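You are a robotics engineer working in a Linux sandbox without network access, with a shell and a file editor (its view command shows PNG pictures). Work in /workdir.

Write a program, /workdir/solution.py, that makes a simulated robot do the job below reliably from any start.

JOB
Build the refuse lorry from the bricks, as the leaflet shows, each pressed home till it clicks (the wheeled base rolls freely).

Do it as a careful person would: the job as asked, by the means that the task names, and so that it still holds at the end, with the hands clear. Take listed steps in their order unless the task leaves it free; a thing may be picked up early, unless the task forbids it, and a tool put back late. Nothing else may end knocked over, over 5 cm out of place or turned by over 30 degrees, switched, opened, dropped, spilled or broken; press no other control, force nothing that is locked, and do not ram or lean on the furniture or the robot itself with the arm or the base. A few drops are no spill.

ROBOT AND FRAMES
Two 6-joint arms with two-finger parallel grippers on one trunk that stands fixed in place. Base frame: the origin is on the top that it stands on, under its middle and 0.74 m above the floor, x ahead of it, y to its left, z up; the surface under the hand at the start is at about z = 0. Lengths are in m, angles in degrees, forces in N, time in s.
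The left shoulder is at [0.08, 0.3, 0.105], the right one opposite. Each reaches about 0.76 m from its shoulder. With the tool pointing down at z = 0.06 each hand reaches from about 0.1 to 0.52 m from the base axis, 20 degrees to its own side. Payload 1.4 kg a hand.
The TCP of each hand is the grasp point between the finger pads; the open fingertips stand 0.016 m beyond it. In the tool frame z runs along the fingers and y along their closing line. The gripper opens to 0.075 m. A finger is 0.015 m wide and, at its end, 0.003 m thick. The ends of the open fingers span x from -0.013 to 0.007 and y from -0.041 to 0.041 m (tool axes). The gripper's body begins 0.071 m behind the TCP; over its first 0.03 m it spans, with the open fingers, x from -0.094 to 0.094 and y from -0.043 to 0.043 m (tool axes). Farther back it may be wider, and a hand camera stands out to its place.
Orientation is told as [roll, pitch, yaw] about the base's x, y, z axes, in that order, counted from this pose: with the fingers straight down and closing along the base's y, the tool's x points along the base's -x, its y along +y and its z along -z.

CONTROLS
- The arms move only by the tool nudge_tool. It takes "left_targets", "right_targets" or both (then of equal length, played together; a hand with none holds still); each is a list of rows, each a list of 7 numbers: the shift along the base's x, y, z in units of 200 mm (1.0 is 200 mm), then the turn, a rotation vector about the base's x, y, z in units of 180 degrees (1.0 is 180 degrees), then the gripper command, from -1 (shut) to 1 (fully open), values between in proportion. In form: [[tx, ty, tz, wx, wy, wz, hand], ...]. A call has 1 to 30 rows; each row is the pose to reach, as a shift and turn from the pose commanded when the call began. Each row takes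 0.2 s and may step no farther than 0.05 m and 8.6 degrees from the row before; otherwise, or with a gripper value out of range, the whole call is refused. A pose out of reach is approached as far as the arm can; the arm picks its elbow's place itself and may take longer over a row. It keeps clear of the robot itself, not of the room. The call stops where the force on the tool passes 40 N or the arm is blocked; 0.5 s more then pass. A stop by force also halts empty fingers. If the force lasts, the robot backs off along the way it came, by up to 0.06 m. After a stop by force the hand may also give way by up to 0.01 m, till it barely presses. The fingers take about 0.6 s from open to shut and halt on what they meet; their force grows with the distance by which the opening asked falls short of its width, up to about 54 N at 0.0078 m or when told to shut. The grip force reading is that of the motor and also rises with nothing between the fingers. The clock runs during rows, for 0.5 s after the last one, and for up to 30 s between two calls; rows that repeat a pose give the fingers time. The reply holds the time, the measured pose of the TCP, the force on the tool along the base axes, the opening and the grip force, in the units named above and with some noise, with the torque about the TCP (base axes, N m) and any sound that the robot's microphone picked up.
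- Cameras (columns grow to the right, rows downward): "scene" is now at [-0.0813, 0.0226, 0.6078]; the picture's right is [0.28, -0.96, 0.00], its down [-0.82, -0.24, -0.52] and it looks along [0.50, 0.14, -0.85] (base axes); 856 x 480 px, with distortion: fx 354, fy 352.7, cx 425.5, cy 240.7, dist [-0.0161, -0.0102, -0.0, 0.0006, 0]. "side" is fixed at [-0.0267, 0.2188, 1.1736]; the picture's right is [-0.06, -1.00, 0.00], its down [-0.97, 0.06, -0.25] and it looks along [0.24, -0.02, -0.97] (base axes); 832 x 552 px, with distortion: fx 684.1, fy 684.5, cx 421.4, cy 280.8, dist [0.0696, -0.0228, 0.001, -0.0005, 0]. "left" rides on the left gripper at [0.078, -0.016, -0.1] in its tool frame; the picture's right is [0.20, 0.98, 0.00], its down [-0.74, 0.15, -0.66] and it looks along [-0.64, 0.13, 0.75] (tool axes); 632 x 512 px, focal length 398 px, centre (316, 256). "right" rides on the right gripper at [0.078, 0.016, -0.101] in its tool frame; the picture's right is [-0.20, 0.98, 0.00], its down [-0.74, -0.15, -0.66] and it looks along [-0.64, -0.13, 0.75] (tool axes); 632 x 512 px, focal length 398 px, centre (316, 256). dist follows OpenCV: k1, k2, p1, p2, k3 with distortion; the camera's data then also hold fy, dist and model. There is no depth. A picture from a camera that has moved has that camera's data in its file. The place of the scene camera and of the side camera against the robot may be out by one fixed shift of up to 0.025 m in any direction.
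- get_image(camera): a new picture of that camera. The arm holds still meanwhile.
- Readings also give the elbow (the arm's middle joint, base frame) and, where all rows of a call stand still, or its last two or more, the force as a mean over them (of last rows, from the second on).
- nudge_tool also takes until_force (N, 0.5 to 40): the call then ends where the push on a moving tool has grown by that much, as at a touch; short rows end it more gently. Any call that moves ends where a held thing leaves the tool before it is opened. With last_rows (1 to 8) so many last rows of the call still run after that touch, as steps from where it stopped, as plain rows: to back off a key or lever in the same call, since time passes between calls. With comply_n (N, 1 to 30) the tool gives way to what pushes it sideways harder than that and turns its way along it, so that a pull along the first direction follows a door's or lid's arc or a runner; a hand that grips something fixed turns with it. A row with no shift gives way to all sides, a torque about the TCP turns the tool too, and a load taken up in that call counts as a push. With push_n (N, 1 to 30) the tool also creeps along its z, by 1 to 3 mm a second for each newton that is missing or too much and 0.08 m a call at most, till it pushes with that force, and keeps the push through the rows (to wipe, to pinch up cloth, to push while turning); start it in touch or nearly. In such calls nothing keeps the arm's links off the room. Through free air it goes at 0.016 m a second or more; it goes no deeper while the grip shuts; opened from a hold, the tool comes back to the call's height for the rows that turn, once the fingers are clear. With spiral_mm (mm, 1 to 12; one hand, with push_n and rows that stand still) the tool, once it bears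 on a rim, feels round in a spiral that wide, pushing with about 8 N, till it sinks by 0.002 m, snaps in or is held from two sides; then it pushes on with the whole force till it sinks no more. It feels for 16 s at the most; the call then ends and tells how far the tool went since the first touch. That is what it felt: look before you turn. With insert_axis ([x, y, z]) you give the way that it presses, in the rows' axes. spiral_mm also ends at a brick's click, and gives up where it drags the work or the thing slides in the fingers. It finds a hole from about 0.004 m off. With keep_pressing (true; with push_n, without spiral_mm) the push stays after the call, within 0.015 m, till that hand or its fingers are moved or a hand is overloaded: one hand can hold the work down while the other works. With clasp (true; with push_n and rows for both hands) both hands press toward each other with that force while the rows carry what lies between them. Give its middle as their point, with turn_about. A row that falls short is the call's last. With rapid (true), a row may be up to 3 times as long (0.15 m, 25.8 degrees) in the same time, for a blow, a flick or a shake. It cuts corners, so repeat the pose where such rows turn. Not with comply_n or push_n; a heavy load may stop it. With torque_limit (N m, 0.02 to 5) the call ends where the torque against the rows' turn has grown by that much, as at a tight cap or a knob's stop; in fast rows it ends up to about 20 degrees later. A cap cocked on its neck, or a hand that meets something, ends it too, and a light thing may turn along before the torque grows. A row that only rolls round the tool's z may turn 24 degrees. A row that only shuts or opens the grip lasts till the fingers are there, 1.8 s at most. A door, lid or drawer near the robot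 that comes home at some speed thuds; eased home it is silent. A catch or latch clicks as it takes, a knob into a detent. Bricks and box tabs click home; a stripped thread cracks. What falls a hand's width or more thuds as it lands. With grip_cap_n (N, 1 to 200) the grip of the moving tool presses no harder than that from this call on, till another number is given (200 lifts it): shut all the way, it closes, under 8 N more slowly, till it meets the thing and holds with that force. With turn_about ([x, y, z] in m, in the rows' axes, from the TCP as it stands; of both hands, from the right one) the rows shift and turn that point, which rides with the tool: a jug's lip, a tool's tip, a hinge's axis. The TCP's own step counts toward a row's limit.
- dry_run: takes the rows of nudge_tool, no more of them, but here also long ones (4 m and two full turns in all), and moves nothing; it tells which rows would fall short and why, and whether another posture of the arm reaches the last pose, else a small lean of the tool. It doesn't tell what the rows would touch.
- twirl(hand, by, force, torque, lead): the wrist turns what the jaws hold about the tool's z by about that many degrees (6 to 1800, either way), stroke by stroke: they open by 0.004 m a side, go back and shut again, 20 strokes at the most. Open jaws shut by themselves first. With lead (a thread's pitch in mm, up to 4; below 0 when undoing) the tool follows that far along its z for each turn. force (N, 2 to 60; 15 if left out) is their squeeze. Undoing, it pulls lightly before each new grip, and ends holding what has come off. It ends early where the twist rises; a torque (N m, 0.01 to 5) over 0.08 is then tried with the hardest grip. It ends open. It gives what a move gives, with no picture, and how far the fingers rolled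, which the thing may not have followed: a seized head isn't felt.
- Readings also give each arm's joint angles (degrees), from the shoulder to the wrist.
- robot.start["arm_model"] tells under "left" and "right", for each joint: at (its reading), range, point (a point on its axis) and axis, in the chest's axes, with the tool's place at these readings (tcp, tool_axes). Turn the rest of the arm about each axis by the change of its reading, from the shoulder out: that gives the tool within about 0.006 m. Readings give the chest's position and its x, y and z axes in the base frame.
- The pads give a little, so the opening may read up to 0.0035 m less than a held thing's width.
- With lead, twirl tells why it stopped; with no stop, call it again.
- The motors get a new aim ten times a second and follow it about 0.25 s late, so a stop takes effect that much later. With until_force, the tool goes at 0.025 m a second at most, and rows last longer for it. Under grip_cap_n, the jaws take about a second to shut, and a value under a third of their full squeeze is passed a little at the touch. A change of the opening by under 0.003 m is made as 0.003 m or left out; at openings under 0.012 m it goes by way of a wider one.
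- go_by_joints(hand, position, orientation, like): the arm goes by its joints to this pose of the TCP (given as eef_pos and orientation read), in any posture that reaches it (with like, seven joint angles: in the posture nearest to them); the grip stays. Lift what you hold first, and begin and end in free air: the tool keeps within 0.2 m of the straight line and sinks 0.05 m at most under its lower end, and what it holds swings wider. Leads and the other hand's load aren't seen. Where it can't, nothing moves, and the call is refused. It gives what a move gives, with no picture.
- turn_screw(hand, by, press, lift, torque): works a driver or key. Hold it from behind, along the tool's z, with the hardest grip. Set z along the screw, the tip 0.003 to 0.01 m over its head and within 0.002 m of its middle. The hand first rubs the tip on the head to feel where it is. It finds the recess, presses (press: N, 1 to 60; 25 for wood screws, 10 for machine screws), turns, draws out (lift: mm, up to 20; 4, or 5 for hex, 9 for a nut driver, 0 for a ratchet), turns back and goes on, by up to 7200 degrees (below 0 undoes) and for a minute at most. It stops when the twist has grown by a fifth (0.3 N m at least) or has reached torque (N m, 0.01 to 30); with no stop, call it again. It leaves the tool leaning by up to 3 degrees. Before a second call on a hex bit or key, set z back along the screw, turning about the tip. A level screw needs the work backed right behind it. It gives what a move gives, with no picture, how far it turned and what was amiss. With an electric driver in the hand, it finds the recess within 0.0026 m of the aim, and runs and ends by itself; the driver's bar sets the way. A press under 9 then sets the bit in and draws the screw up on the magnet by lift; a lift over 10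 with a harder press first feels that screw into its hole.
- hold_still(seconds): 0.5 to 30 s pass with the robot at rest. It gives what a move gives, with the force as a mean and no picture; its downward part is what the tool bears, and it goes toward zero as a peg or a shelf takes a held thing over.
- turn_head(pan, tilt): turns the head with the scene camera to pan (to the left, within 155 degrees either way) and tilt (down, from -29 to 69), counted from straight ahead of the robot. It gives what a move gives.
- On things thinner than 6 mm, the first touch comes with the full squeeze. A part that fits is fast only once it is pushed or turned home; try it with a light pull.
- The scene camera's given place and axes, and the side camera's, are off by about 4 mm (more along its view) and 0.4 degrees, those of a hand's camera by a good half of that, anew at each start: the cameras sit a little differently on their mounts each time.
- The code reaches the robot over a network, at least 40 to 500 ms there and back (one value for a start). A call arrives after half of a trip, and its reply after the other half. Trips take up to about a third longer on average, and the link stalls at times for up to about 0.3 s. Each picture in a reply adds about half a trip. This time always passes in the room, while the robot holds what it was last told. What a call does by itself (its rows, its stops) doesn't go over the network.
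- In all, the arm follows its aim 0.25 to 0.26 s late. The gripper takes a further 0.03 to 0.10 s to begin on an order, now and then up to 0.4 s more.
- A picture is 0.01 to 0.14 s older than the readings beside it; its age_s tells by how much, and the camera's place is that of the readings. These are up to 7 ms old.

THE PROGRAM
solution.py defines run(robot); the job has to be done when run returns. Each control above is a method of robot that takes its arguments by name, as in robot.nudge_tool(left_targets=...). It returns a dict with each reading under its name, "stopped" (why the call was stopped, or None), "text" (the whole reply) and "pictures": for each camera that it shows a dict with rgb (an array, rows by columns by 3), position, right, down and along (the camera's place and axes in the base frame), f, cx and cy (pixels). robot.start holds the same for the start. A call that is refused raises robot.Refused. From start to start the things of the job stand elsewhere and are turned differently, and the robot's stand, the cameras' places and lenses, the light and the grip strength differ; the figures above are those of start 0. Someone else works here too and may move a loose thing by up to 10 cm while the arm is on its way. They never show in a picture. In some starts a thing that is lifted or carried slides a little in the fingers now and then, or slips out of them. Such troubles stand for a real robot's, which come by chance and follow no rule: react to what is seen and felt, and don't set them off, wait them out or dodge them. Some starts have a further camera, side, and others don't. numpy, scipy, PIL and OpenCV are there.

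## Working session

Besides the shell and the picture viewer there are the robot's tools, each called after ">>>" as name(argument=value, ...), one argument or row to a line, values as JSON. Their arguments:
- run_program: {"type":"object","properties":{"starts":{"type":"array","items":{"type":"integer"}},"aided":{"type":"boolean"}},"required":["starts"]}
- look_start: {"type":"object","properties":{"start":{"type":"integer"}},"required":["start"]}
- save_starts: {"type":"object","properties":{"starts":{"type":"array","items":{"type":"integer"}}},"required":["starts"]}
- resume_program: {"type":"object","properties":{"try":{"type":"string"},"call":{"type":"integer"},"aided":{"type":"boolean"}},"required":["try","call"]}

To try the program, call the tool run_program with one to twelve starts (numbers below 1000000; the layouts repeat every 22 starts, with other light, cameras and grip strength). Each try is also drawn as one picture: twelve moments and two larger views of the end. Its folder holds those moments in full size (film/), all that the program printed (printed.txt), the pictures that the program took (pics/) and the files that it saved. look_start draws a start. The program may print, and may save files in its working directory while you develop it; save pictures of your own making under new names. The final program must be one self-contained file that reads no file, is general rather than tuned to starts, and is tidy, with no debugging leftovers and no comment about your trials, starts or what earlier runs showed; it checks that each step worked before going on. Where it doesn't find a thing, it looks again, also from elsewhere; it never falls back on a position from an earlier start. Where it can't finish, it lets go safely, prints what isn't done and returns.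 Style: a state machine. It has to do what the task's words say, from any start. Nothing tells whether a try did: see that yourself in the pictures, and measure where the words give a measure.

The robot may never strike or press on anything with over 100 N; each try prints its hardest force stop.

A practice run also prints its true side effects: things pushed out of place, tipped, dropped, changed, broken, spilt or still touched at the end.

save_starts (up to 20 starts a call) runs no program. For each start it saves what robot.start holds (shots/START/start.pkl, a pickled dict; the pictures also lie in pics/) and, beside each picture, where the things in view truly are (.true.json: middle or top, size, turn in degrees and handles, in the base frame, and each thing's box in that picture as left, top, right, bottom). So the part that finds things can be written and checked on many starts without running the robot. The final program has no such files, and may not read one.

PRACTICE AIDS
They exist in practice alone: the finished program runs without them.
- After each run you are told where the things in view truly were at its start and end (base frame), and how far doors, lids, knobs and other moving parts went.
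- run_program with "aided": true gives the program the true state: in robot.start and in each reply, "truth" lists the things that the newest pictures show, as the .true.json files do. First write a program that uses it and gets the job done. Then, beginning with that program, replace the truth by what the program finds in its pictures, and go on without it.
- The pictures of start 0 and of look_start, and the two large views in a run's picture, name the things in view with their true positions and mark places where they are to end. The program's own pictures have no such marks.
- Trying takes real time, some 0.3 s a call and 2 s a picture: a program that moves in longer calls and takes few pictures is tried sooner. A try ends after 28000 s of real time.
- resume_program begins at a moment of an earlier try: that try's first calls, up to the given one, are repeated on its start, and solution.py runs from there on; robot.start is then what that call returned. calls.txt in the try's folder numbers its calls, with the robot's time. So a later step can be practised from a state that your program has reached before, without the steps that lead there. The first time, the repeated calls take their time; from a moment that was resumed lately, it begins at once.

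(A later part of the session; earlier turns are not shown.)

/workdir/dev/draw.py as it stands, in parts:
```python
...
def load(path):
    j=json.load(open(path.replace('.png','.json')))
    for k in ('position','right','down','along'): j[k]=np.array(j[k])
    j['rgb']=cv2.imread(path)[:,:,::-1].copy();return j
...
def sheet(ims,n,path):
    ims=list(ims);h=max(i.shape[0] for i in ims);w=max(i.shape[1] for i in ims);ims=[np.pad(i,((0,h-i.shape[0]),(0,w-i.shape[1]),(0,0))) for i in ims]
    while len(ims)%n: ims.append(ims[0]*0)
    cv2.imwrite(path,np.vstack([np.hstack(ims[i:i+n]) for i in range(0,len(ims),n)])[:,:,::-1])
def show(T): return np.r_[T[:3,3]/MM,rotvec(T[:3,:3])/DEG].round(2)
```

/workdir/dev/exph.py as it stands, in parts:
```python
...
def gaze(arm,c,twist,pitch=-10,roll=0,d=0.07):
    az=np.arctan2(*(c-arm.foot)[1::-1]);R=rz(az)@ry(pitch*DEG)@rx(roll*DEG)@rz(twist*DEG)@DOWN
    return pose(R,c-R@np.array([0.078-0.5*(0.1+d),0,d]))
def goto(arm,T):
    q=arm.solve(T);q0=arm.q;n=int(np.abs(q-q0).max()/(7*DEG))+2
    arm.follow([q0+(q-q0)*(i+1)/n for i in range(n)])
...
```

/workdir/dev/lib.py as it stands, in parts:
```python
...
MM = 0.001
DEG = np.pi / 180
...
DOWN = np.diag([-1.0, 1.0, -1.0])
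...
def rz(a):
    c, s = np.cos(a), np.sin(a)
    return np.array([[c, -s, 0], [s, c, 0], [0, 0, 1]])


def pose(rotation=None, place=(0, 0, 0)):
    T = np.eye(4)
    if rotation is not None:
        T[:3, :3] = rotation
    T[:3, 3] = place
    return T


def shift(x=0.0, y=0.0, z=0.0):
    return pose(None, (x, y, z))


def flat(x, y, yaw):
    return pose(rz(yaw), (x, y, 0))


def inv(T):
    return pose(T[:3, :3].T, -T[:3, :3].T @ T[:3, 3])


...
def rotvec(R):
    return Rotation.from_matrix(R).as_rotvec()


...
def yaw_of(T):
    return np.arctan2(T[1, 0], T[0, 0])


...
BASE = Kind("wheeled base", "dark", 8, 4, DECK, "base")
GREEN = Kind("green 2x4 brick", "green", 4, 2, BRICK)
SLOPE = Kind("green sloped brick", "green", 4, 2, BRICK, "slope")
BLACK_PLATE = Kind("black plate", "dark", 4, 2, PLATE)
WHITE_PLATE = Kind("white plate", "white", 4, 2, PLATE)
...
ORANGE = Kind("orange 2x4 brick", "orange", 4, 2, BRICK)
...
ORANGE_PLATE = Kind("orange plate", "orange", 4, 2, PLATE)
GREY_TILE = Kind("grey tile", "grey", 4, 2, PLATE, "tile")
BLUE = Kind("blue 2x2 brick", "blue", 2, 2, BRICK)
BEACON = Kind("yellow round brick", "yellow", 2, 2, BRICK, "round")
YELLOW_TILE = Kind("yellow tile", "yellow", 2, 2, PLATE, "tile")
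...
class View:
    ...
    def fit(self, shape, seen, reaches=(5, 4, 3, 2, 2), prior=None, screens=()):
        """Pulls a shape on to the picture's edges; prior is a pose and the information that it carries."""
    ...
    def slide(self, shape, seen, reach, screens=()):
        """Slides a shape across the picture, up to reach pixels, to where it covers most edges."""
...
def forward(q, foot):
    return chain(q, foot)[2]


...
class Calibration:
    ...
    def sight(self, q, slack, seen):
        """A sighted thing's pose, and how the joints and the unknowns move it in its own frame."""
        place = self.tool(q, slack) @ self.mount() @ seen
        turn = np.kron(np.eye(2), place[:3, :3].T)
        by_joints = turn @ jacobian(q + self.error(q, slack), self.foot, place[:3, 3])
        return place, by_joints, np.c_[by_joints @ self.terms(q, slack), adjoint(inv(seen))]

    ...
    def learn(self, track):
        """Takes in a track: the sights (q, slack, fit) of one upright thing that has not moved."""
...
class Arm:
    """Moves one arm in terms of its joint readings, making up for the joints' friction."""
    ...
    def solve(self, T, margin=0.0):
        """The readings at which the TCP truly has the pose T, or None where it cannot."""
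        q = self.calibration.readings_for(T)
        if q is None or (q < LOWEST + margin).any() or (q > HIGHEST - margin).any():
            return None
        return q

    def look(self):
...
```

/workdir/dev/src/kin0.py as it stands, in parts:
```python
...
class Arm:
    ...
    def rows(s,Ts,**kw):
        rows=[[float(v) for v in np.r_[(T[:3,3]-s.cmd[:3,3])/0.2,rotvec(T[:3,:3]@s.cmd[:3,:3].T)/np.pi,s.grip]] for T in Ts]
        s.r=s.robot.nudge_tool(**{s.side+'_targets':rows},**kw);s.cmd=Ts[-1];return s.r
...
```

```bash
cd /workdir; cat dev/exph.py dev/exp_collect.py dev/draw.py dev/build.py
```

```text
import pickle,time
np.set_printoptions(precision=2,suppress=True,linewidth=200)
def show(T): return np.r_[T[:3,3]/MM,rotvec(T[:3,:3])/DEG].round(2)
def locate(arm,view,shape,W,wide,screens=()):
    seen=inv(view.camera)@W
    c=[view.slide(shape,seen@pose(rz(a*DEG),[0,0,z*MM]),70 if wide else 20,screens) for a in ((-4,0,4) if wide else (0,)) for z in ((-10,-5,0,5,10) if wide else (0,))]
    c.sort(key=lambda x:-x[0])
    return max((view.fit(shape,s,screens=screens) for _,s in c[:4]),key=lambda f:f.score)
def gaze(arm,c,twist,pitch=-10,roll=0,d=0.07):
    az=np.arctan2(*(c-arm.foot)[1::-1]);R=rz(az)@ry(pitch*DEG)@rx(roll*DEG)@rz(twist*DEG)@DOWN
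    return pose(R,c-R@np.array([0.078-0.5*(0.1+d),0,d]))
def goto(arm,T):
    q=arm.solve(T);q0=arm.q;n=int(np.abs(q-q0).max()/(7*DEG))+2
    arm.follow([q0+(q-q0)*(i+1)/n for i in range(n)])
def calibrate(arm,W):
    track=[]
    for k,(tw,p,r) in enumerate([(0,-10,0),(-50,-25,15),(-95,-8,-15),(-40,-5,-20),(40,-30,-15),(95,-8,15),(40,-5,20)]):
        goto(arm,gaze(arm,W[:3,3]+[0,0,DECK],tw,p,r));v=arm.look();f=locate(arm,v,BASE.shape,W,k<3)
        track.append((v.q,v.slack,f));arm.calibration.learn(track)
        P=arm.calibration.sight(v.q,v.slack,f.seen)[0];W=flat(P[0,3],P[1,3],yaw_of(P))
    print('cal',arm.calibration.values[:10]/DEG,arm.calibration.values[10:13]/MM,[round(t[2].score,2) for t in track])
    return W
def sounds(r): return [l for l in r['text'].split('\n') if 'sound' in l or 'click' in l or 'heard' in l]
def pick(arm,kind,t,h):
    W=flat(*t['centre'][:2],t['yaw']*DEG)
    G=pose(rz(np.pi/2)@DOWN,[0,0,h+TIP]);W=min([W,W@flat(0,0,np.pi)],key=lambda w:abs(inverse(w@G,arm.foot)[5]))
    goto(arm,W@shift(z=0.09)@G);arm.follow(arm.line(arm.tool(),W@shift(z=0.04)@G,0.02));v=arm.look();f=locate(arm,v,kind.shape,W,True);P=v.camera@f.seen;print('brick',show(inv(W)@P),round(f.score,2))
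    W=flat(P[0,3],P[1,3],yaw_of(P))
    arm.follow(arm.line(arm.tool(),W@shift(z=0.025)@G,0.02)+arm.line(W@shift(z=0.025)@G,W@G,0.008));print('at',show(inv(W@G)@arm.tool()))
    arm.open_to(0,5);print('gap',arm.gap,arm.squeeze)
    T=arm.tool();arm.follow(arm.line(T,shift(z=0.08)@T,0.02))
    v=arm.look();M=arm.calibration.mount();c=v.slide(kind.shape,inv(M)@inv(T)@W,20)[1];f=v.fit(kind.shape,c);H=M@f.seen;print('in hand',show(G@H),round(f.score,2))
    return H
def measure(arm,kind,lorry,W,H):
    v=arm.look();M=arm.calibration.mount();fh=v.fit(kind.shape,inv(M)@H,(3,3,2,2,2))
    fl=locate(arm,v,lorry,W,False,[s.moved(fh.seen) for s in kind.shape.solids])
    return v.camera@fl.seen,M@fh.seen,inv(fl.seen)@fh.seen,(round(fl.score,2),round(fh.score,2))
def rpy(T):
    return [float(v) for v in Rotation.from_matrix(T[:3,:3]@DOWN).as_euler('xyz',degrees=True)]
def byj(arm,q):
    T=forward(q,arm.foot)
    r=arm.take(arm.robot.go_by_joints(hand=arm.side,position=[float(v) for v in T[:3,3]],orientation=rpy(T)));arm.aim=q.copy();return r
def err(rel,S): return (show(rel@inv(S)@shift(*S[:3,3]))-np.r_[S[:3,3]/MM,0,0,0]).round(2)
def sounds(r): return [l for l in r['text'].split('\n') if not l.startswith(('left_','right_','t:','chest','head','left joints','truth'))]
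def correction(arm,W,rel,S,joints=(1,3,4,5)):
    P=W@rel;G=W@S
    e=np.r_[G[:3,3]-P[:3,3],rotvec(G[:3,:3]@P[:3,:3].T)]
    J=jacobian(arm.q+arm.calibration.error(arm.q),arm.foot,P[:3,3]);d=np.zeros(6);k=[0,1,2,5]
    d[list(joints)]=np.linalg.solve(J[k][:,joints],e[k]);return d
THRESH=np.array([0,0,0,0.9,1.15,1.0])*DEG
def fine(arm,kind,lorry,W,H,S,tol=0.25,n=8):
    hist=[]
    for i in range(n):
        W,H,rel,sc=measure(arm,kind,lorry,W,H);d=correction(arm,W,rel,S)
        miss=np.array([d[3]*0.25/MM,d[4]*0.18/MM,d[5]*0.044/MM]);hist.append(miss.round(2))
        on=np.r_[0,0,0,np.abs(miss)>tol]
        if not on.any(): break
        c=arm.q.copy();big=np.abs(d*on).max()>0.6*DEG
        amp=on*np.sign(d)*((THRESH+np.abs(d)/0.45) if not big else (THRESH*0.7+np.abs(d)/0.62))
        arm.send([c]+[c+amp]*(1+big)+[c])
    print('  fine',*hist)
    return W,H,rel,d
def run(robot):
    L,R=Arm(robot,'left'),Arm(robot,'right');log=[]
    def orbit(arm,name,c,views,d=0.07):
        for tw,p,r in views:
            T=gaze(arm,np.r_[c,0.015],tw,p,r,d)
            if arm.solve(T) is None: continue
            if np.hypot(*(T[:3,3]-arm.foot)[:2])<0.16: continue
            goto(arm,T)
            pic=robot.get_image(camera=arm.side)['pictures'][arm.side];log.append((name,arm.side,c,pic))
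    A=[(0,-8,0),(-60,-8,-10),(60,-8,10),(-100,-5,0),(100,-5,0),(0,-30,0)];B=[(0,-8,0),(-45,-15,0),(45,-15,0),(0,-30,0)]
    orbit(L,'window',(0.213,0.362),[(0,-8,0),(0,-25,0),(-60,-30,-10),(60,-30,10),(-100,-5,0),(100,-5,0),(-100,-20,20),(100,-20,-20)],0.075);orbit(L,'slim',(0.232,0.286),A,0.09);orbit(L,'orange',(0.42,0.158),B);orbit(L,'grey',(0.45,0.345),B)
    orbit(L,'green',(0.318,0.416),A);orbit(L,'white',(0.218,0.646),B);orbit(L,'beacon',(0.276,0.74),[(0,-30,0),(30,-30,0),(-30,-30,0),(0,-15,0)],0.09)
    goto(L,pose(DOWN,[0.25,0.3,0.13]))
    orbit(R,'slope',(0.265,-0.027),A);orbit(R,'blue',(0.355,-0.04),A);orbit(R,'orangeplate',(0.26,-0.213),A);orbit(R,'black',(0.12,-0.053),[(0,-8,0),(0,-30,0),(-50,-10,0)]);orbit(R,'yellowtile',(0.14,0.09),B)
    pickle.dump(log,open('log.pkl','wb'))
import sys,os;sys.path.insert(0,os.path.dirname(__file__))
from lib import *
import lib,json,glob,pickle
np.set_printoptions(precision=2,suppress=True,linewidth=200)
def load(path):
    j=json.load(open(path.replace('.png','.json')))
    for k in ('position','right','down','along'): j[k]=np.array(j[k])
    j['rgb']=cv2.imread(path)[:,:,::-1].copy();return j
def overlay(v,items,scale=3,box=None,gamma=1.0):
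    im=cv2.resize((255*(v.rgb/255.)**gamma).astype(np.uint8),None,fx=scale,fy=scale,interpolation=cv2.INTER_CUBIC);allp=[]
    for shape,seen in items:
        idx,_=v.visible(shape,seen);p=(v.project(apply(seen,shape.points[idx]))+0.5)*scale-0.5;allp.append(p)
        for a in p: cv2.circle(im,(int(round(a[0]*16)),int(round(a[1]*16))),10,(255,0,255),-1,cv2.LINE_AA,4)
    if box is not None and len(np.vstack(allp)):
        c=((np.vstack(allp).min(0)+np.vstack(allp).max(0))/2).astype(int);im=np.pad(im,((box[1],)*2,(box[0],)*2,(0,0)))
        im=im[c[1]+box[1]//2:c[1]+box[1]//2+box[1],c[0]+box[0]//2:c[0]+box[0]//2+box[0]]
    return im
def sheet(ims,n,path):
    ims=list(ims);h=max(i.shape[0] for i in ims);w=max(i.shape[1] for i in ims);ims=[np.pad(i,((0,h-i.shape[0]),(0,w-i.shape[1]),(0,0))) for i in ims]
    while len(ims)%n: ims.append(ims[0]*0)
    cv2.imwrite(path,np.vstack([np.hstack(ims[i:i+n]) for i in range(0,len(ims),n)])[:,:,::-1])
def show(T): return np.r_[T[:3,3]/MM,rotvec(T[:3,:3])/DEG].round(2)
import sys,glob,os
here=os.path.dirname(os.path.abspath(__file__))
upto=int(os.environ.get('UPTO',99))
files=[f for f in sorted(glob.glob(here+'/src/[0-9][0-9]_*.py')) if int(os.path.basename(f)[:2])<=upto]
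text=''.join(open(f).read() for f in files)
open(here+'/lib.py','w').write(text)
text=text.rstrip('\n')+'\n'+''.join('\n\n'+open(f).read() for f in sys.argv[1:])
open(os.environ.get('OUT',here+'/../solution.py'),'w').write(text)
```

View /workdir/start0/pics/000_scene.png

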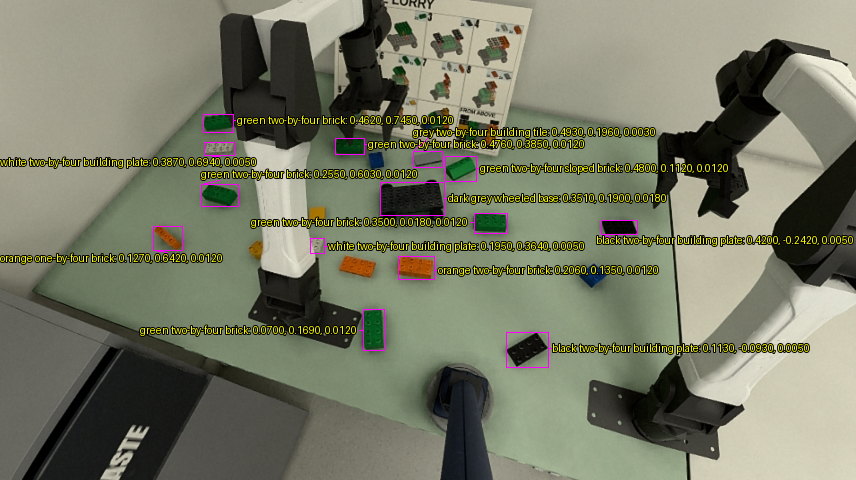

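```bash
cd /workdir; ls shots/9 shots/9/pics runs/013* runs/014* | head -80; python3 -c "
import json
j=json.load(open('shots/9/pics/000_scene.true.json'))
print(type(j))
for t in (j if isinstance(j,list) else j['things']): print(t)
"; cat /tmp/a5.py; cat dev/exp2.py
```

```text
runs/013_start9:
calls.txt
film
film.png
pics
printed.txt
solution.py

runs/014_start9:
calls.txt
film
film.png
pics
printed.txt
solution.py

shots/9:
pics
start.pkl

shots/9/pics:
000_left.json
000_left.png
000_left.true.json
000_right.json
000_right.png
000_right.true.json
000_scene.json
000_scene.png
000_scene.true.json
000_side.json
000_side.png
000_side.true.json
<class 'dict'>
{'name': 'dark grey wheeled base', 'centre': [0.329, 0.262, 0.018], 'size': [0.128, 0.09, 0.036], 'yaw': 81.0, 'tilt': 0, 'foot_top_z': [0.0, 0.036], 'box': [398, 145, 464, 195]}
{'name': 'green two-by-four brick', 'centre': [0.318, 0.416, 0.012], 'size': [0.064, 0.032, 0.023], 'yaw': -102.0, 'tilt': 0, 'foot_top_z': [0.0, 0.023], 'box': [371, 144, 385, 165]}
{'name': 'green two-by-four brick', 'centre': [0.42, -0.027, 0.012], 'size': [0.064, 0.032, 0.023], 'yaw': -99.0, 'tilt': 0, 'foot_top_z': [0.0, 0.023], 'box': [555, 183, 592, 214]}
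{'name': 'black two-by-four building plate', 'centre': [0.47, -0.139, 0.005], 'size': [0.064, 0.032, 0.011], 'yaw': -14.0, 'tilt': 0, 'foot_top_z': [0.0, 0.011], 'box': [616, 191, 645, 218]}
{'name': 'black two-by-four building plate', 'centre': [0.12, -0.053, 0.005], 'size': [0.064, 0.032, 0.011], 'yaw': 154.0, 'tilt': 0, 'foot_top_z': [0.0, 0.011], 'box': [511, 312, 550, 348]}
{'name': 'orange two-by-four brick', 'centre': [0.42, 0.158, 0.012], 'size': [0.064, 0.032, 0.023], 'yaw': -5.0, 'tilt': 0, 'foot_top_z': [0.0, 0.023], 'box': [479, 149, 507, 179]}
{'name': 'white two-by-four building plate', 'centre': [0.218, 0.646, 0.005], 'size': [0.064, 0.032, 0.011], 'yaw': -152.0, 'tilt': 0, 'foot_top_z': [0.0, 0.011], 'box': [254, 134, 274, 157]}
{'name': 'white two-by-four building plate', 'centre': [0.445, 0.546, 0.005], 'size': [0.064, 0.032, 0.011], 'yaw': -179.0, 'tilt': 0, 'foot_top_z': [0.0, 0.011]}
{'name': 'green two-by-four brick', 'centre': [0.369, 0.681, 0.012], 'size': [0.064, 0.032, 0.023], 'yaw': 104.0, 'tilt': 0, 'foot_top_z': [0.0, 0.023], 'box': [278, 89, 308, 108]}
{'name': 'green two-by-four brick', 'centre': [0.24, 0.519, 0.012], 'size': [0.064, 0.032, 0.023], 'yaw': -40.0, 'tilt': 0, 'foot_top_z': [0.0, 0.023], 'box': [295, 146, 327, 169]}
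{'name': 'green two-by-four sloped brick', 'centre': [0.265, -0.027, 0.012], 'size': [0.032, 0.064, 0.023], 'yaw': -60.0, 'tilt': 0, 'foot_top_z': [0.0, 0.023], 'box': [534, 240, 558, 274]}
{'name': 'green two-by-four brick', 'centre': [0.413, 0.091, 0.012], 'size': [0.064, 0.032, 0.023], 'yaw': 43.0, 'tilt': 0, 'foot_top_z': [0.0, 0.023], 'box': [507, 163, 533, 194]}
{'name': 'orange one-by-four brick', 'centre': [0.425, 0.469, 0.012], 'size': [0.064, 0.016, 0.023], 'yaw': -150.0, 'tilt': 0, 'foot_top_z': [0.0, 0.023]}
{'name': 'orange one-by-four brick', 'centre': [0.232, 0.286, 0.012], 'size': [0.064, 0.016, 0.023], 'yaw': 129.0, 'tilt': 0, 'foot_top_z': [0.0, 0.023], 'box': [382, 195, 415, 210]}
{'name': 'white one-by-four window frame', 'centre': [0.213, 0.362, 0.021], 'size': [0.064, 0.016, 0.043], 'yaw': -43.0, 'tilt': 0, 'foot_top_z': [0.0, 0.043], 'box': [366, 180, 379, 199]}
{'name': 'grey two-by-four building tile', 'centre': [0.45, 0.345, 0.003], 'size': [0.064, 0.032, 0.006], 'yaw': -138.0, 'tilt': 0, 'foot_top_z': [0.0, 0.006], 'box': [417, 115, 435, 139]}
import sys,re;sys.path.insert(0,'dev');from draw import *
from scipy.optimize import least_squares
L=pickle.load(open('runs/021_start9/log.pkl','rb'));foot=np.array([0.06,0.3,0.105])
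def balls(gap,s=-1):
    b=[(x,y,-75,22) for x in(-72,-14) for y in(-24,24)]+[(x,k*(gap/2+12),-58,17) for x in(-72,-40,-10) for k in(-1,1)]
    b+=[(-44,0,-110,32),(-44,0,-150,32),(-44,0,-180,38),(20,s*10,-100,10),(48,s*13,-100,10),(80,s*16,-103,22)]+[(-10,k*(gap/2+5),-20,17) for k in(-1,1)]+[(0,k*(gap/2+2),8,8) for k in(-1,1)]
    return np.array(b,float)*MM
B=balls(75)
def seg(P,a,b):
    t=np.clip((P-a)@(b-a)/((b-a)@(b-a)),0,1);return np.linalg.norm(P-a-t[:,None]*(b-a),axis=1)
def d(T):
    q=inverse(T,foot);pts,_,_=chain(q,foot);P=apply(T,B[:,:3]);r=B[:,3]
    f=lambda x:((x-r).min(),(x-r).argmin())
    return [f(seg(P,foot*[1,1,0],foot)),f(seg(P,pts[1],pts[2])),f(seg(P,np.array([-.05,0,0]),np.array([-.05,0,.6]))),f(seg(P,np.array([-.0,0,0]),np.array([-.0,0,.6])))]
rows=[]
for tag,Ts,t in L:
    m=re.search(r'\(row (\d+): ([^;]*);',t)
    if m and 'body' in m[2] and int(m[1])>1:
        k=int(m[1])-1;D=d(Ts[k]);q=inverse(Ts[k],foot)/DEG
        rows.append((tag,round(Ts[k][2,3],2),[(round(a*1000),int(b)) for a,b in (D[:2] if tag=='in' else D[2:])],q.round(0)))
for r in sorted(rows,key=lambda r:(r[0],r[2][0][1],r[1]))[::2]: print(*r)
def run(robot):
    L,R=Arm(robot,'left'),Arm(robot,'right');log=[]
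    def orbit(arm,name,c,views,d=0.07):
        for tw,p,r in views:
            T=gaze(arm,np.r_[c,0.015],tw,p,r,d)
            if arm.solve(T) is None: continue
            try: goto(arm,T)
            except Trouble: byj(arm,arm.q)
            pic=robot.get_image(camera=arm.side)['pictures'][arm.side];log.append((name,arm.side,c,pic))
    A=[(0,-8,0),(-60,-8,-10),(60,-8,10),(-100,-5,0),(100,-5,0),(0,-30,0)];B=[(0,-8,0),(-45,-15,0),(45,-15,0),(0,-30,0)]
    orbit(L,'window',(0.213,0.362),A,0.09);orbit(L,'slim',(0.232,0.286),A,0.09);orbit(L,'orange',(0.42,0.158),B);orbit(L,'grey',(0.45,0.345),B)
    orbit(L,'green',(0.318,0.416),A);orbit(L,'white',(0.218,0.646),B);orbit(L,'beacon',(0.276,0.74),[(0,-30,0),(30,-30,0),(-30,-30,0),(0,-15,0)],0.09)
    goto(L,pose(DOWN,[0.25,0.3,0.13]))
    orbit(R,'slope',(0.265,-0.027),A);orbit(R,'blue',(0.355,-0.04),A);orbit(R,'orangeplate',(0.26,-0.213),A);orbit(R,'black',(0.12,-0.053),[(0,-8,0),(0,-30,0),(-50,-10,0)]);orbit(R,'yellowtile',(0.14,0.09),B)
    pickle.dump(log,open('log.pkl','wb'))
```

```bash
cd /workdir; cat > dev/exp_collect.py <<'EOF'
def ok(arm,q):
    q0=arm.aim;n=min(28,int(np.abs(q-q0).max()/(5*DEG))+2);O=forward(q0,arm.foot);rows=[]
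    for i in range(n):
        T=forward(q0+(q-q0)*(i+1)/n,arm.foot)
        rows.append([float(v) for v in np.r_[(T[:3,3]-O[:3,3])/0.2,rotvec(T[:3,:3]@O[:3,:3].T)/np.pi,1]])
    return 'every row is in reach' in arm.robot.dry_run(**{arm.side+'_targets':rows})['text']
def run(robot):
    L,R=Arm(robot,'left'),Arm(robot,'right');log=[]
    def orbit(arm,name,c,views,d=0.07):
        for tw,p,r in views:
            T=gaze(arm,np.r_[c,0.015],tw,p,r,d)
            if arm.solve(T) is None: continue
            if np.hypot(*(T[:3,3]-arm.foot)[:2])<0.17 or not ok(arm,arm.solve(T)): print('skip',name,tw,p,r);continue
            try: goto(arm,T)
            except Trouble: print('trouble',name,tw,p,r);pickle.dump(log,open('log.pkl','wb'));arm.aim=arm.q.copy()
            pic=robot.get_image(camera=arm.side)['pictures'][arm.side];log.append((name,arm.side,c,pic))
    A=[(0,-8,0),(-60,-8,-10),(60,-8,10),(-100,-5,0),(100,-5,0),(0,-30,0)];B=[(0,-8,0),(-45,-15,0),(45,-15,0),(0,-30,0)]
    orbit(L,'base',(0.329,0.262),A+[(0,-45,0),(-30,-45,0)],0.10)
    orbit(L,'orange',(0.42,0.158),B);orbit(L,'grey',(0.45,0.345),B)
    orbit(L,'green',(0.318,0.416),A)
    orbit(L,'slim',(0.232,0.286),[(-100,-5,0),(100,-5,0),(80,-5,0)],0.09)
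    orbit(L,'window',(0.213,0.362),[(100,-5,0),(112,-5,-15),(90,-5,-20),(-100,-5,0),(-112,-5,15),(-90,-5,20)],0.085)
    orbit(L,'white',(0.218,0.646),B);orbit(L,'beacon',(0.276,0.74),[(0,-30,0),(30,-30,0),(-30,-30,0),(0,-15,0)],0.09)
    goto(L,pose(DOWN,[0.25,0.3,0.13]))
    orbit(R,'slope',(0.265,-0.027),A);orbit(R,'blue',(0.355,-0.04),A);orbit(R,'orangeplate',(0.26,-0.213),A);orbit(R,'yellowtile',(0.14,0.09),B);orbit(R,'black',(0.47,-0.139),B)
    pickle.dump(log,open('log.pkl','wb'))
EOF
python3 dev/build.py dev/exph.py dev/exp_collect.py
```

```text
(no output)
```

>>> run_program(
  starts=[9],
)

```text
start 9: the program ran to its end; ended at 171 s after 153 calls; force stops 0; side effects: none; picture: runs/023_start9/film.png
truly, at the start (base frame, m): dark grey wheeled base middle [0.329, 0.262, 0.018], turned 81.0 degrees; green two-by-four brick middle [0.318, 0.416, 0.012], turned -102.0 degrees; green two-by-four brick middle [0.42, -0.027, 0.012], turned -99.0 degrees; black two-by-four building plate middle [0.47, -0.139, 0.005], turned -14.0 degrees; black two-by-four building plate middle [0.12, -0.053, 0.005], turned 154.0 degrees; orange two-by-four brick middle [0.42, 0.158, 0.012], turned -5.0 degrees; white two-by-four building plate middle [0.218, 0.646, 0.005], turned -152.0 degrees; white two-by-four building plate middle [0.445, 0.546, 0.005], turned -179.0 degrees; green two-by-four brick middle [0.369, 0.681, 0.012], turned 104.0 degrees; green two-by-four brick middle [0.24, 0.519, 0.012], turned -40.0 degrees; green two-by-four sloped brick middle [0.265, -0.027, 0.012], turned -60.0 degrees; green two-by-four brick middle [0.413, 0.091, 0.012], turned 43.0 degrees; orange one-by-four brick middle [0.425, 0.469, 0.012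], turned -150.0 degrees; orange one-by-four brick middle [0.232, 0.286, 0.012], turned 129.0 degrees; white one-by-four window frame middle [0.213, 0.362, 0.021], turned -43.0 degrees; grey two-by-four building tile middle [0.45, 0.345, 0.003], turned -138.0 degrees
truly, at the end (base frame, m): dark grey wheeled base middle [0.329, 0.262, 0.018], turned 81.0 degrees; green two-by-four brick middle [0.318, 0.416, 0.012], turned -102.0 degrees; green two-by-four brick middle [0.42, -0.027, 0.012], turned -99.0 degrees; black two-by-four building plate middle [0.47, -0.139, 0.005], turned -14.0 degrees; black two-by-four building plate middle [0.12, -0.053, 0.005], turned 154.0 degrees; orange two-by-four brick middle [0.42, 0.158, 0.012], turned -5.0 degrees; white two-by-four building plate middle [0.218, 0.646, 0.005], turned -152.0 degrees; white two-by-four building plate middle [0.445, 0.546, 0.005], turned -179.0 degrees; green two-by-four brick middle [0.369, 0.681, 0.012], turned 104.0 degrees; green two-by-four brick middle [0.24, 0.519, 0.012], turned -40.0 degrees; green two-by-four sloped brick middle [0.265, -0.027, 0.012], turned -60.0 degrees; green two-by-four brick middle [0.413, 0.091, 0.012], turned 43.0 degrees; orange one-by-four brick middle [0.425, 0.469, 0.012], turned -150.0 degrees; orange one-by-four brick middle [0.232, 0.286, 0.012], turned 129.0 degrees; white one-by-four window frame middle [0.213, 0.362, 0.021], turned -43.0 degrees; grey two-by-four building tile middle [0.45, 0.345, 0.003], turned -138.0 degrees
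skip base 100 -5 0
skip base 0 -45 0
skip base -30 -45 0
skip green 100 -5 0
skip slim -100 -5 0
skip slim 100 -5 0
skip slim 80 -5 0
skip window 100 -5 0
skip window 112 -5 -15
skip window 90 -5 -20
skip window -100 -5 0
skip window -112 -5 15
skip window -90 -5 20
skip slope 100 -5 0
skip blue 100 -5 0
skip orangeplate 100 -5 0
skip orangeplate 0 -30 0
```

```bash
cd /workdir; cat > /tmp/b1.py <<'EOF'
import sys;sys.path.insert(0,'dev');from draw import *
L=pickle.load(open('runs/023_start9/log.pkl','rb'))
print(len(L),[l[0] for l in L])
ims=[]
for i,(n,s,c,p) in enumerate(L):
    im=p['rgb'][:410].copy();im=cv2.resize(im,None,fx=0.42,fy=0.42,interpolation=cv2.INTER_AREA);cv2.putText(im,f'{i} {n}',(3,14),0,0.5,(255,0,255),1);ims.append(im)
sheet(ims,7,'dev/t.png')
EOF
python3 /tmp/b1.py
```

```text
48 ['base', 'base', 'base', 'base', 'base', 'orange', 'orange', 'orange', 'orange', 'grey', 'grey', 'grey', 'grey', 'green', 'green', 'green', 'green', 'green', 'white', 'white', 'white', 'white', 'beacon', 'beacon', 'beacon', 'beacon', 'slope', 'slope', 'slope', 'slope', 'slope', 'blue', 'blue', 'blue', 'blue', 'blue', 'orangeplate', 'orangeplate', 'orangeplate', 'orangeplate', 'yellowtile', 'yellowtile', 'yellowtile', 'yellowtile', 'black', 'black', 'black', 'black']
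```

View /workdir/dev/t.png

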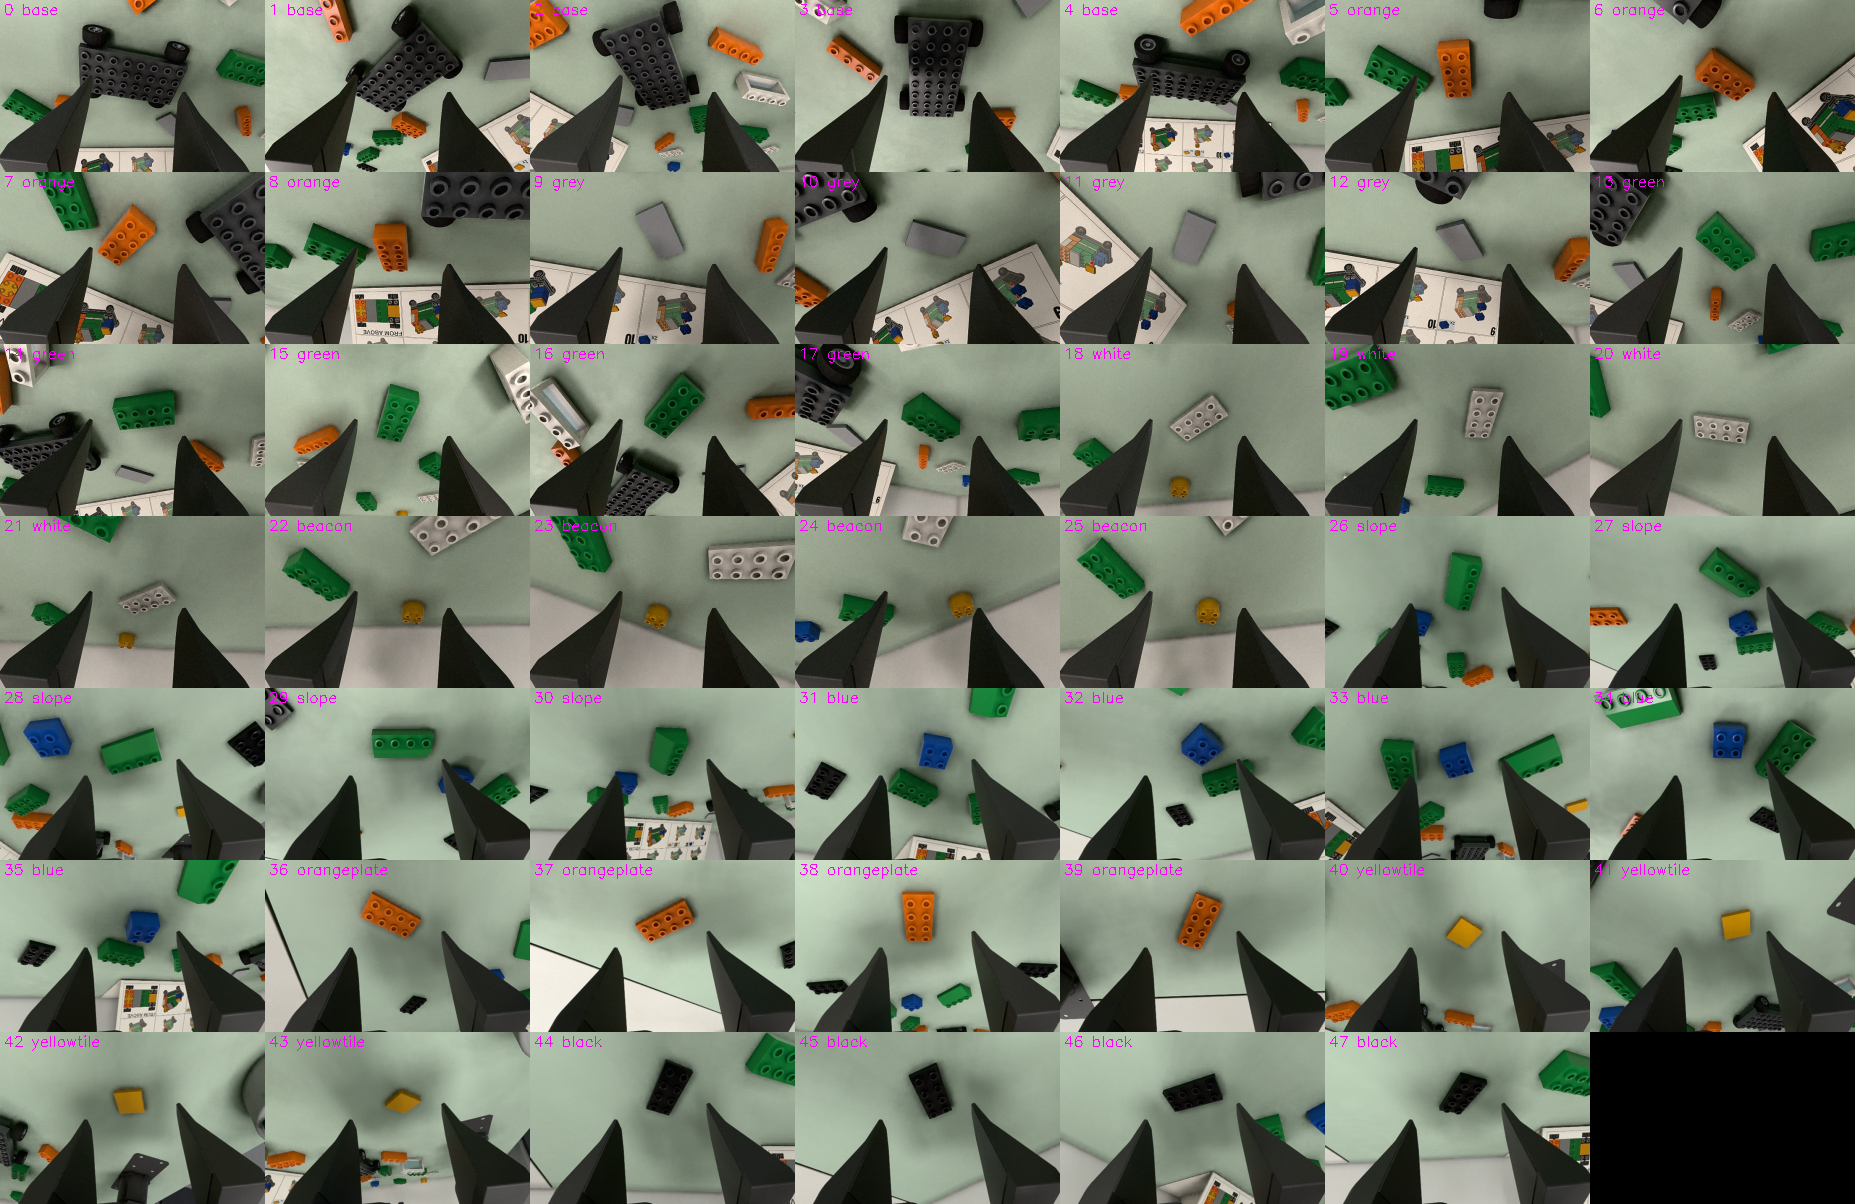

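```bash
cd /workdir; cat > /tmp/b2.py <<'EOF'
import sys;sys.path.insert(0,'dev');from draw import *
L=pickle.load(open('runs/023_start9/log.pkl','rb'))
def crop(i,cx,cy,w,s,g=1):
    im=L[i][3]['rgb'];im=np.pad(im,((200,200),(200,200),(0,0)));x,y=int(cx/0.42)+200,int(cy/0.42)+200
    im=im[y-w*3//8:y+w*3//8,x-w//2:x+w//2];im=(255*(im/255.)**g).astype(np.uint8)
    return cv2.resize(im,(560,420),interpolation=cv2.INTER_CUBIC)[::-1,::-1]
sheet([crop(4,130,65,320,2,0.5),crop(17,40,45,240,2,0.5),crop(3,142,55,280,2,0.5),crop(16,35,65,220,2),crop(2,232,90,160,2),crop(22,148,96,100,2),crop(26,138,65,190,2,0.8),crop(28,132,62,180,2,0.8),crop(30,138,62,160,2,0.8)],3,'dev/t.png')
EOF
python3 /tmp/b2.py
```

```text
(no output)
```

View /workdir/dev/t.png

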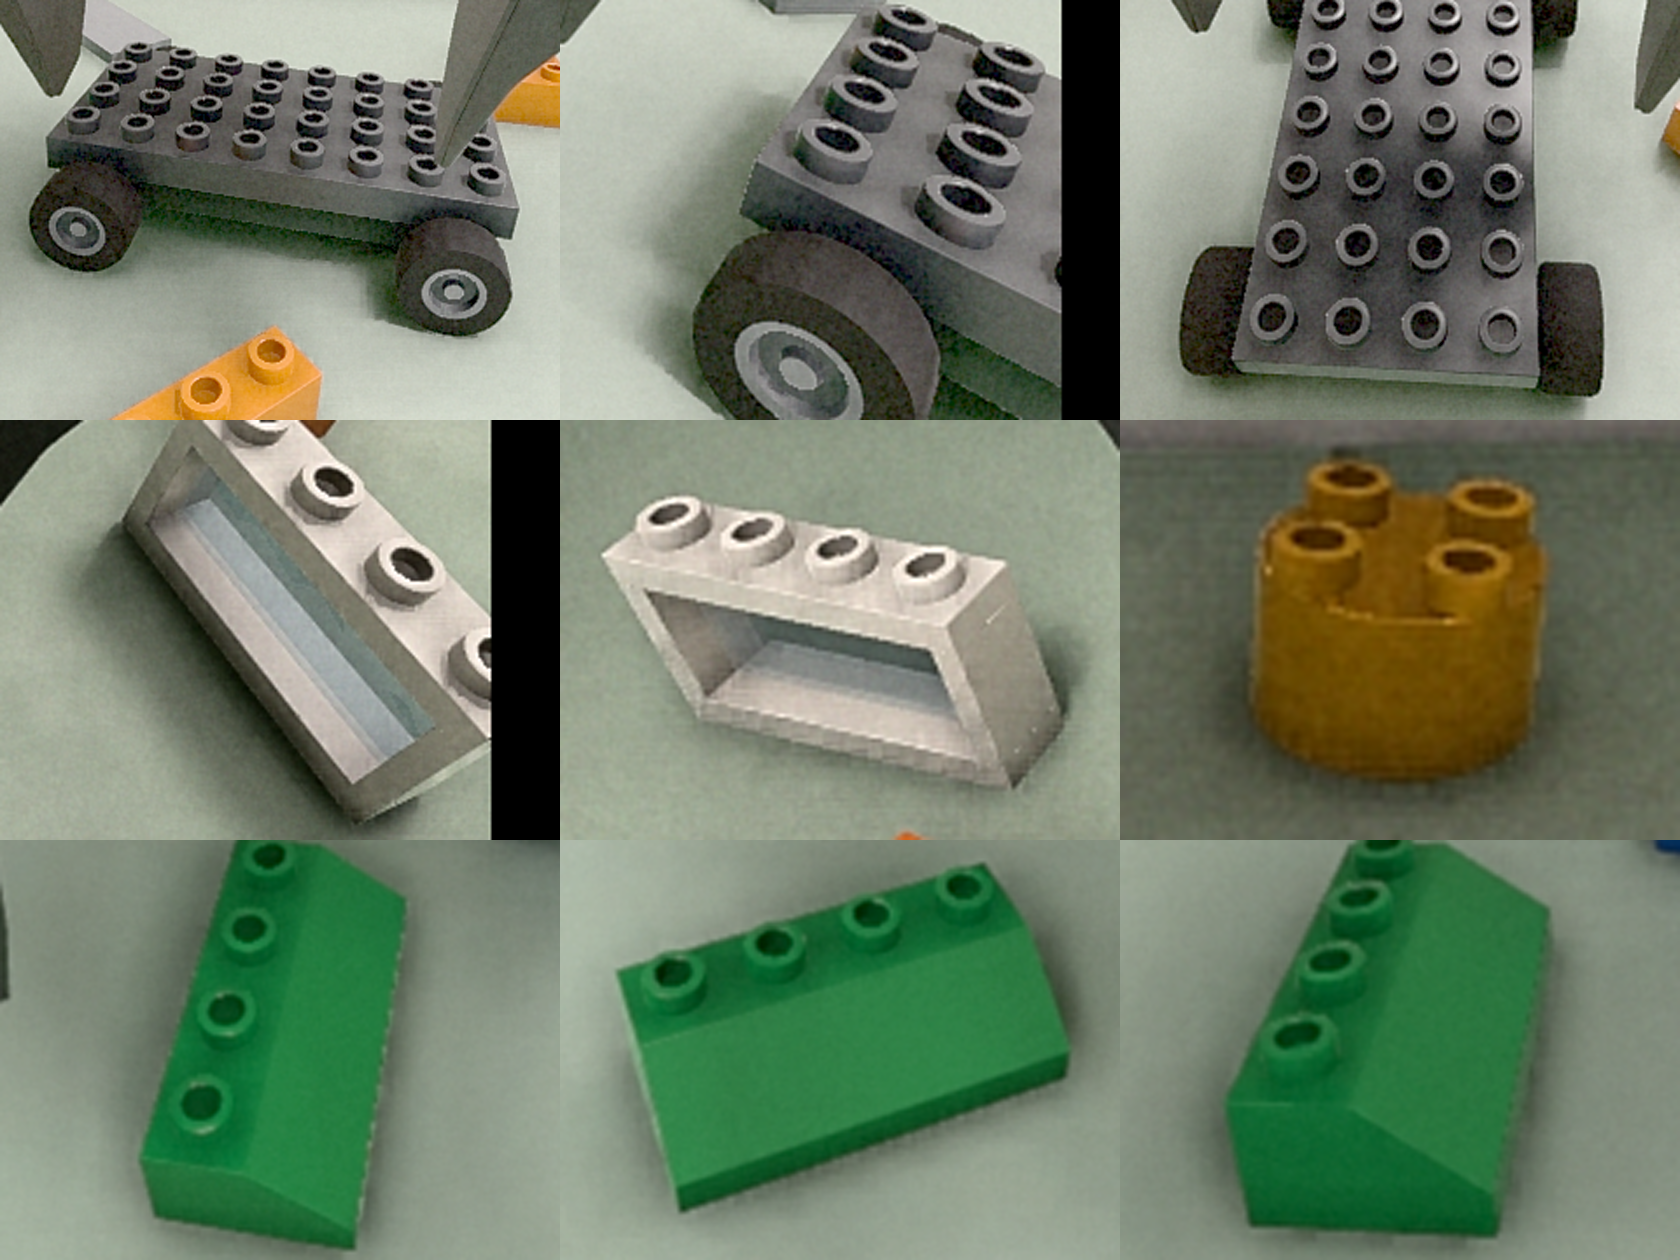

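```bash
cd /workdir; cat > /tmp/b3.py <<'EOF'
import sys;sys.path.insert(0,'dev');from draw import *
import time
L=pickle.load(open('runs/023_start9/log.pkl','rb'));S=pickle.load(open('shots/9/start.pkl','rb'))
class Rb: start=S
K=dict(base=BASE,orange=ORANGE,grey=GREY_TILE,green=GREEN,white=WHITE_PLATE,beacon=BEACON,slope=SLOPE,blue=BLUE,orangeplate=ORANGE_PLATE,yellowtile=YELLOW_TILE,black=BLACK_PLATE)
arms={s:Arm(Rb,s) for s in('left','right')}
def mk(arm,p):
    class R2:
        def get_image(self,camera): return {'pictures':{camera:p}}
    arm.robot=R2();return arm.look()
out=[];tracks={};W={}
for it in range(2):
  out=[]
  for i,(n,s,c,p) in enumerate(L):
    arm=arms[s];v=mk(arm,p);k=K[n];t=time.time()
    if n in W: hyp=[W[n]@pose(rz(a*DEG),[0,0,z*MM]) for a in(-4,0,4) for z in(-8,0,8)]
    else: hyp=[flat(*c,a)@shift(z=z*MM) for a in np.arange(0,k.period,7.5*DEG) for z in(-8,0,8)]
    cs=sorted((v.slide(k.shape,inv(v.camera)@h,70 if it==0 else 30) for h in hyp),key=lambda x:-x[0])
    f=max((v.fit(k.shape,x) for _,x in cs[:6]),key=lambda f:f.score)
    P=v.camera@f.seen
    if it==0 and f.score>0.35:
        tracks.setdefault(n,[]).append((v.q,v.slack,f));arm.calibration.learn(tracks[n]);P=arm.calibration.sight(v.q,v.slack,f.seen)[0];W[n]=flat(P[0,3],P[1,3],yaw_of(P))
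    if it==1: print(i,n,round(f.score,2),round(f.share,2),show(inv(W[n])@P),round(time.time()-t,2))
    out.append((n,v,f))
  for n,t in tracks.items():
    a=arms[[l[1] for l in L if l[0]==n][0]];P=a.calibration.sight(*t[0][:2],t[0][2].seen)[0];W[n]=flat(P[0,3],P[1,3],yaw_of(P))
for _,v,_ in out: v._maps=None
pickle.dump(out,open('/tmp/fits.pkl','wb'))
EOF
python3 /tmp/b3.py
```

```text
0 base 0.87 0.94 [-0.02  0.    0.59  0.02  0.05 -0.03] 0.19
1 base 0.85 0.96 [-1.31  3.1   0.66  0.28  0.36 -0.66] 0.19
2 base 0.83 0.99 [0.14 2.38 0.56 0.29 0.19 0.77] 0.18
3 base 0.86 1.0 [-0.66  1.91 -0.15  0.31  0.43 -0.66] 0.17
4 base 0.79 0.89 [-0.35  2.43 -0.2   0.17  0.83  0.71] 0.16
5 orange 0.88 1.0 [ 0.04 -0.   -1.7  -0.37 -0.36  0.  ] 0.06
6 orange 0.84 1.0 [-2.02  1.19 -0.67  0.24 -0.09 -0.25] 0.07
7 orange 0.82 1.0 [-1.06  1.   -0.6   1.05 -0.17  0.44] 0.07
8 orange 0.87 1.0 [-1.29  0.06 -0.21  0.02 -0.02 -0.37] 0.07
9 grey 0.66 1.0 [-1.42  2.48 -3.37  1.37  0.9   0.65] 0.05
10 grey 0.82 1.0 [ 3.31  2.04 -2.53  0.15 -0.23  0.56] 0.05
11 grey 0.79 1.0 [ 3.08  2.31 -2.28  0.08 -0.36  1.01] 0.05
12 grey 0.83 1.0 [ 3.02  2.89 -2.6   0.24  0.05  0.82] 0.05
13 green 0.88 1.0 [ 0.   -0.   -0.32  0.85 -0.07 -0.01] 0.07
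14 green 0.84 1.0 [ 0.83 -2.83 -0.35 -0.04 -0.32 -0.77] 0.06
15 green 0.91 1.0 [ 2.86 -1.43 -1.55  0.42 -0.86  0.06] 0.07
16 green 0.89 1.0 [ 0.91 -2.46 -0.36  0.26 -0.26 -0.88] 0.06
17 green 0.79 1.0 [ 1.66 -2.55 -1.02  0.2  -0.    0.52] 0.06
18 white 0.89 1.0 [-0.   -0.    3.37  0.92  0.77 -0.01] 0.06
19 white 0.91 1.0 [ 1.93  2.86  4.06  1.55  0.05 -0.53] 0.06
20 white 0.88 1.0 [0.36 1.25 4.48 0.96 0.56 0.81] 0.06
21 white 0.82 1.0 [ 0.67  2.21  4.85  1.74  0.24 -0.64] 0.06
22 beacon 0.8 1.0 [ 0.74  0.32  1.1   1.3  -0.44  0.33] 0.04
23 beacon 0.79 1.0 [ 1.28  1.56  1.62  0.59 -0.31  0.18] 0.05
24 beacon 0.77 0.9 [ 1.19  0.07  3.11  2.12 -0.59 -0.27] 0.05
25 beacon 0.78 1.0 [ 0.57  0.93 -0.63  0.48 -0.48  0.42] 0.06
26 slope 0.77 1.0 [ 0.18  0.04  0.2   1.02 -0.98 -0.07] 0.07
27 slope 0.68 1.0 [-2.4  -0.45  2.99 -1.13 -0.27 -0.14] 0.07
28 slope 0.76 1.0 [-1.65 -0.04  0.34 -1.88 -1.81 -1.27] 0.07
29 slope 0.77 1.0 [-2.24 -1.01  2.86 -2.13 -0.09 -0.11] 0.07
30 slope 0.68 1.0 [-1.53 -0.66 -0.4  -0.31 -0.37  0.04] 0.07
31 blue 0.8 1.0 [-0.01  0.02 -0.56 -0.32  1.19  0.01] 0.07
32 blue 0.8 1.0 [ 2.52  1.01  0.97  0.26 -0.3  -0.23] 0.07
33 blue 0.77 1.0 [ 1.69  2.13 -0.13 -0.09  0.94  0.66] 0.06
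34 blue 0.84 1.0 [ 2.68  1.17  1.25  0.76 -0.78 -0.34] 0.07
35 blue 0.81 1.0 [ 2.44  0.94 -0.6  -0.22  0.3   0.55] 0.06
36 orangeplate 0.8 1.0 [-0.01  0.02 -1.12  0.86 -1.03 -0.  ] 0.07
37 orangeplate 0.76 1.0 [ 1.87 -0.85  1.03  0.97 -0.04 -0.89] 0.08
38 orangeplate 0.8 1.0 [ 3.43 -1.6  -3.01  0.6  -2.07 -0.44] 0.08
39 orangeplate 0.74 1.0 [ 1.42 -1.69 -0.36  1.58  1.43 -1.51] 0.06
40 yellowtile 0.83 1.0 [ 0.2   0.14 -3.7   2.49 -1.5  -0.04] 0.04
41 yellowtile 0.86 1.0 [ 2.27 -0.39 -3.5   1.43 -1.36 -1.13] 0.04
42 yellowtile 0.74 1.0 [-2.14 -2.43  1.8  -0.14 -3.04 -2.05] 0.04
43 yellowtile 0.88 1.0 [ 0.22  0.53 -1.    1.17  0.36 -1.07] 0.04
44 black 0.82 1.0 [ 0.01  0.01 -1.38  0.23 -0.04  0.01] 0.07
45 black 0.78 1.0 [-3.24 -1.58 -0.66 -0.63  0.63 -0.41] 0.07
46 black 0.73 1.0 [-1.53  0.39  0.25  1.19  0.19  0.42] 0.07
47 black 0.76 1.0 [-2.55 -1.35 -1.26 -0.08  0.04 -0.58] 0.07
```

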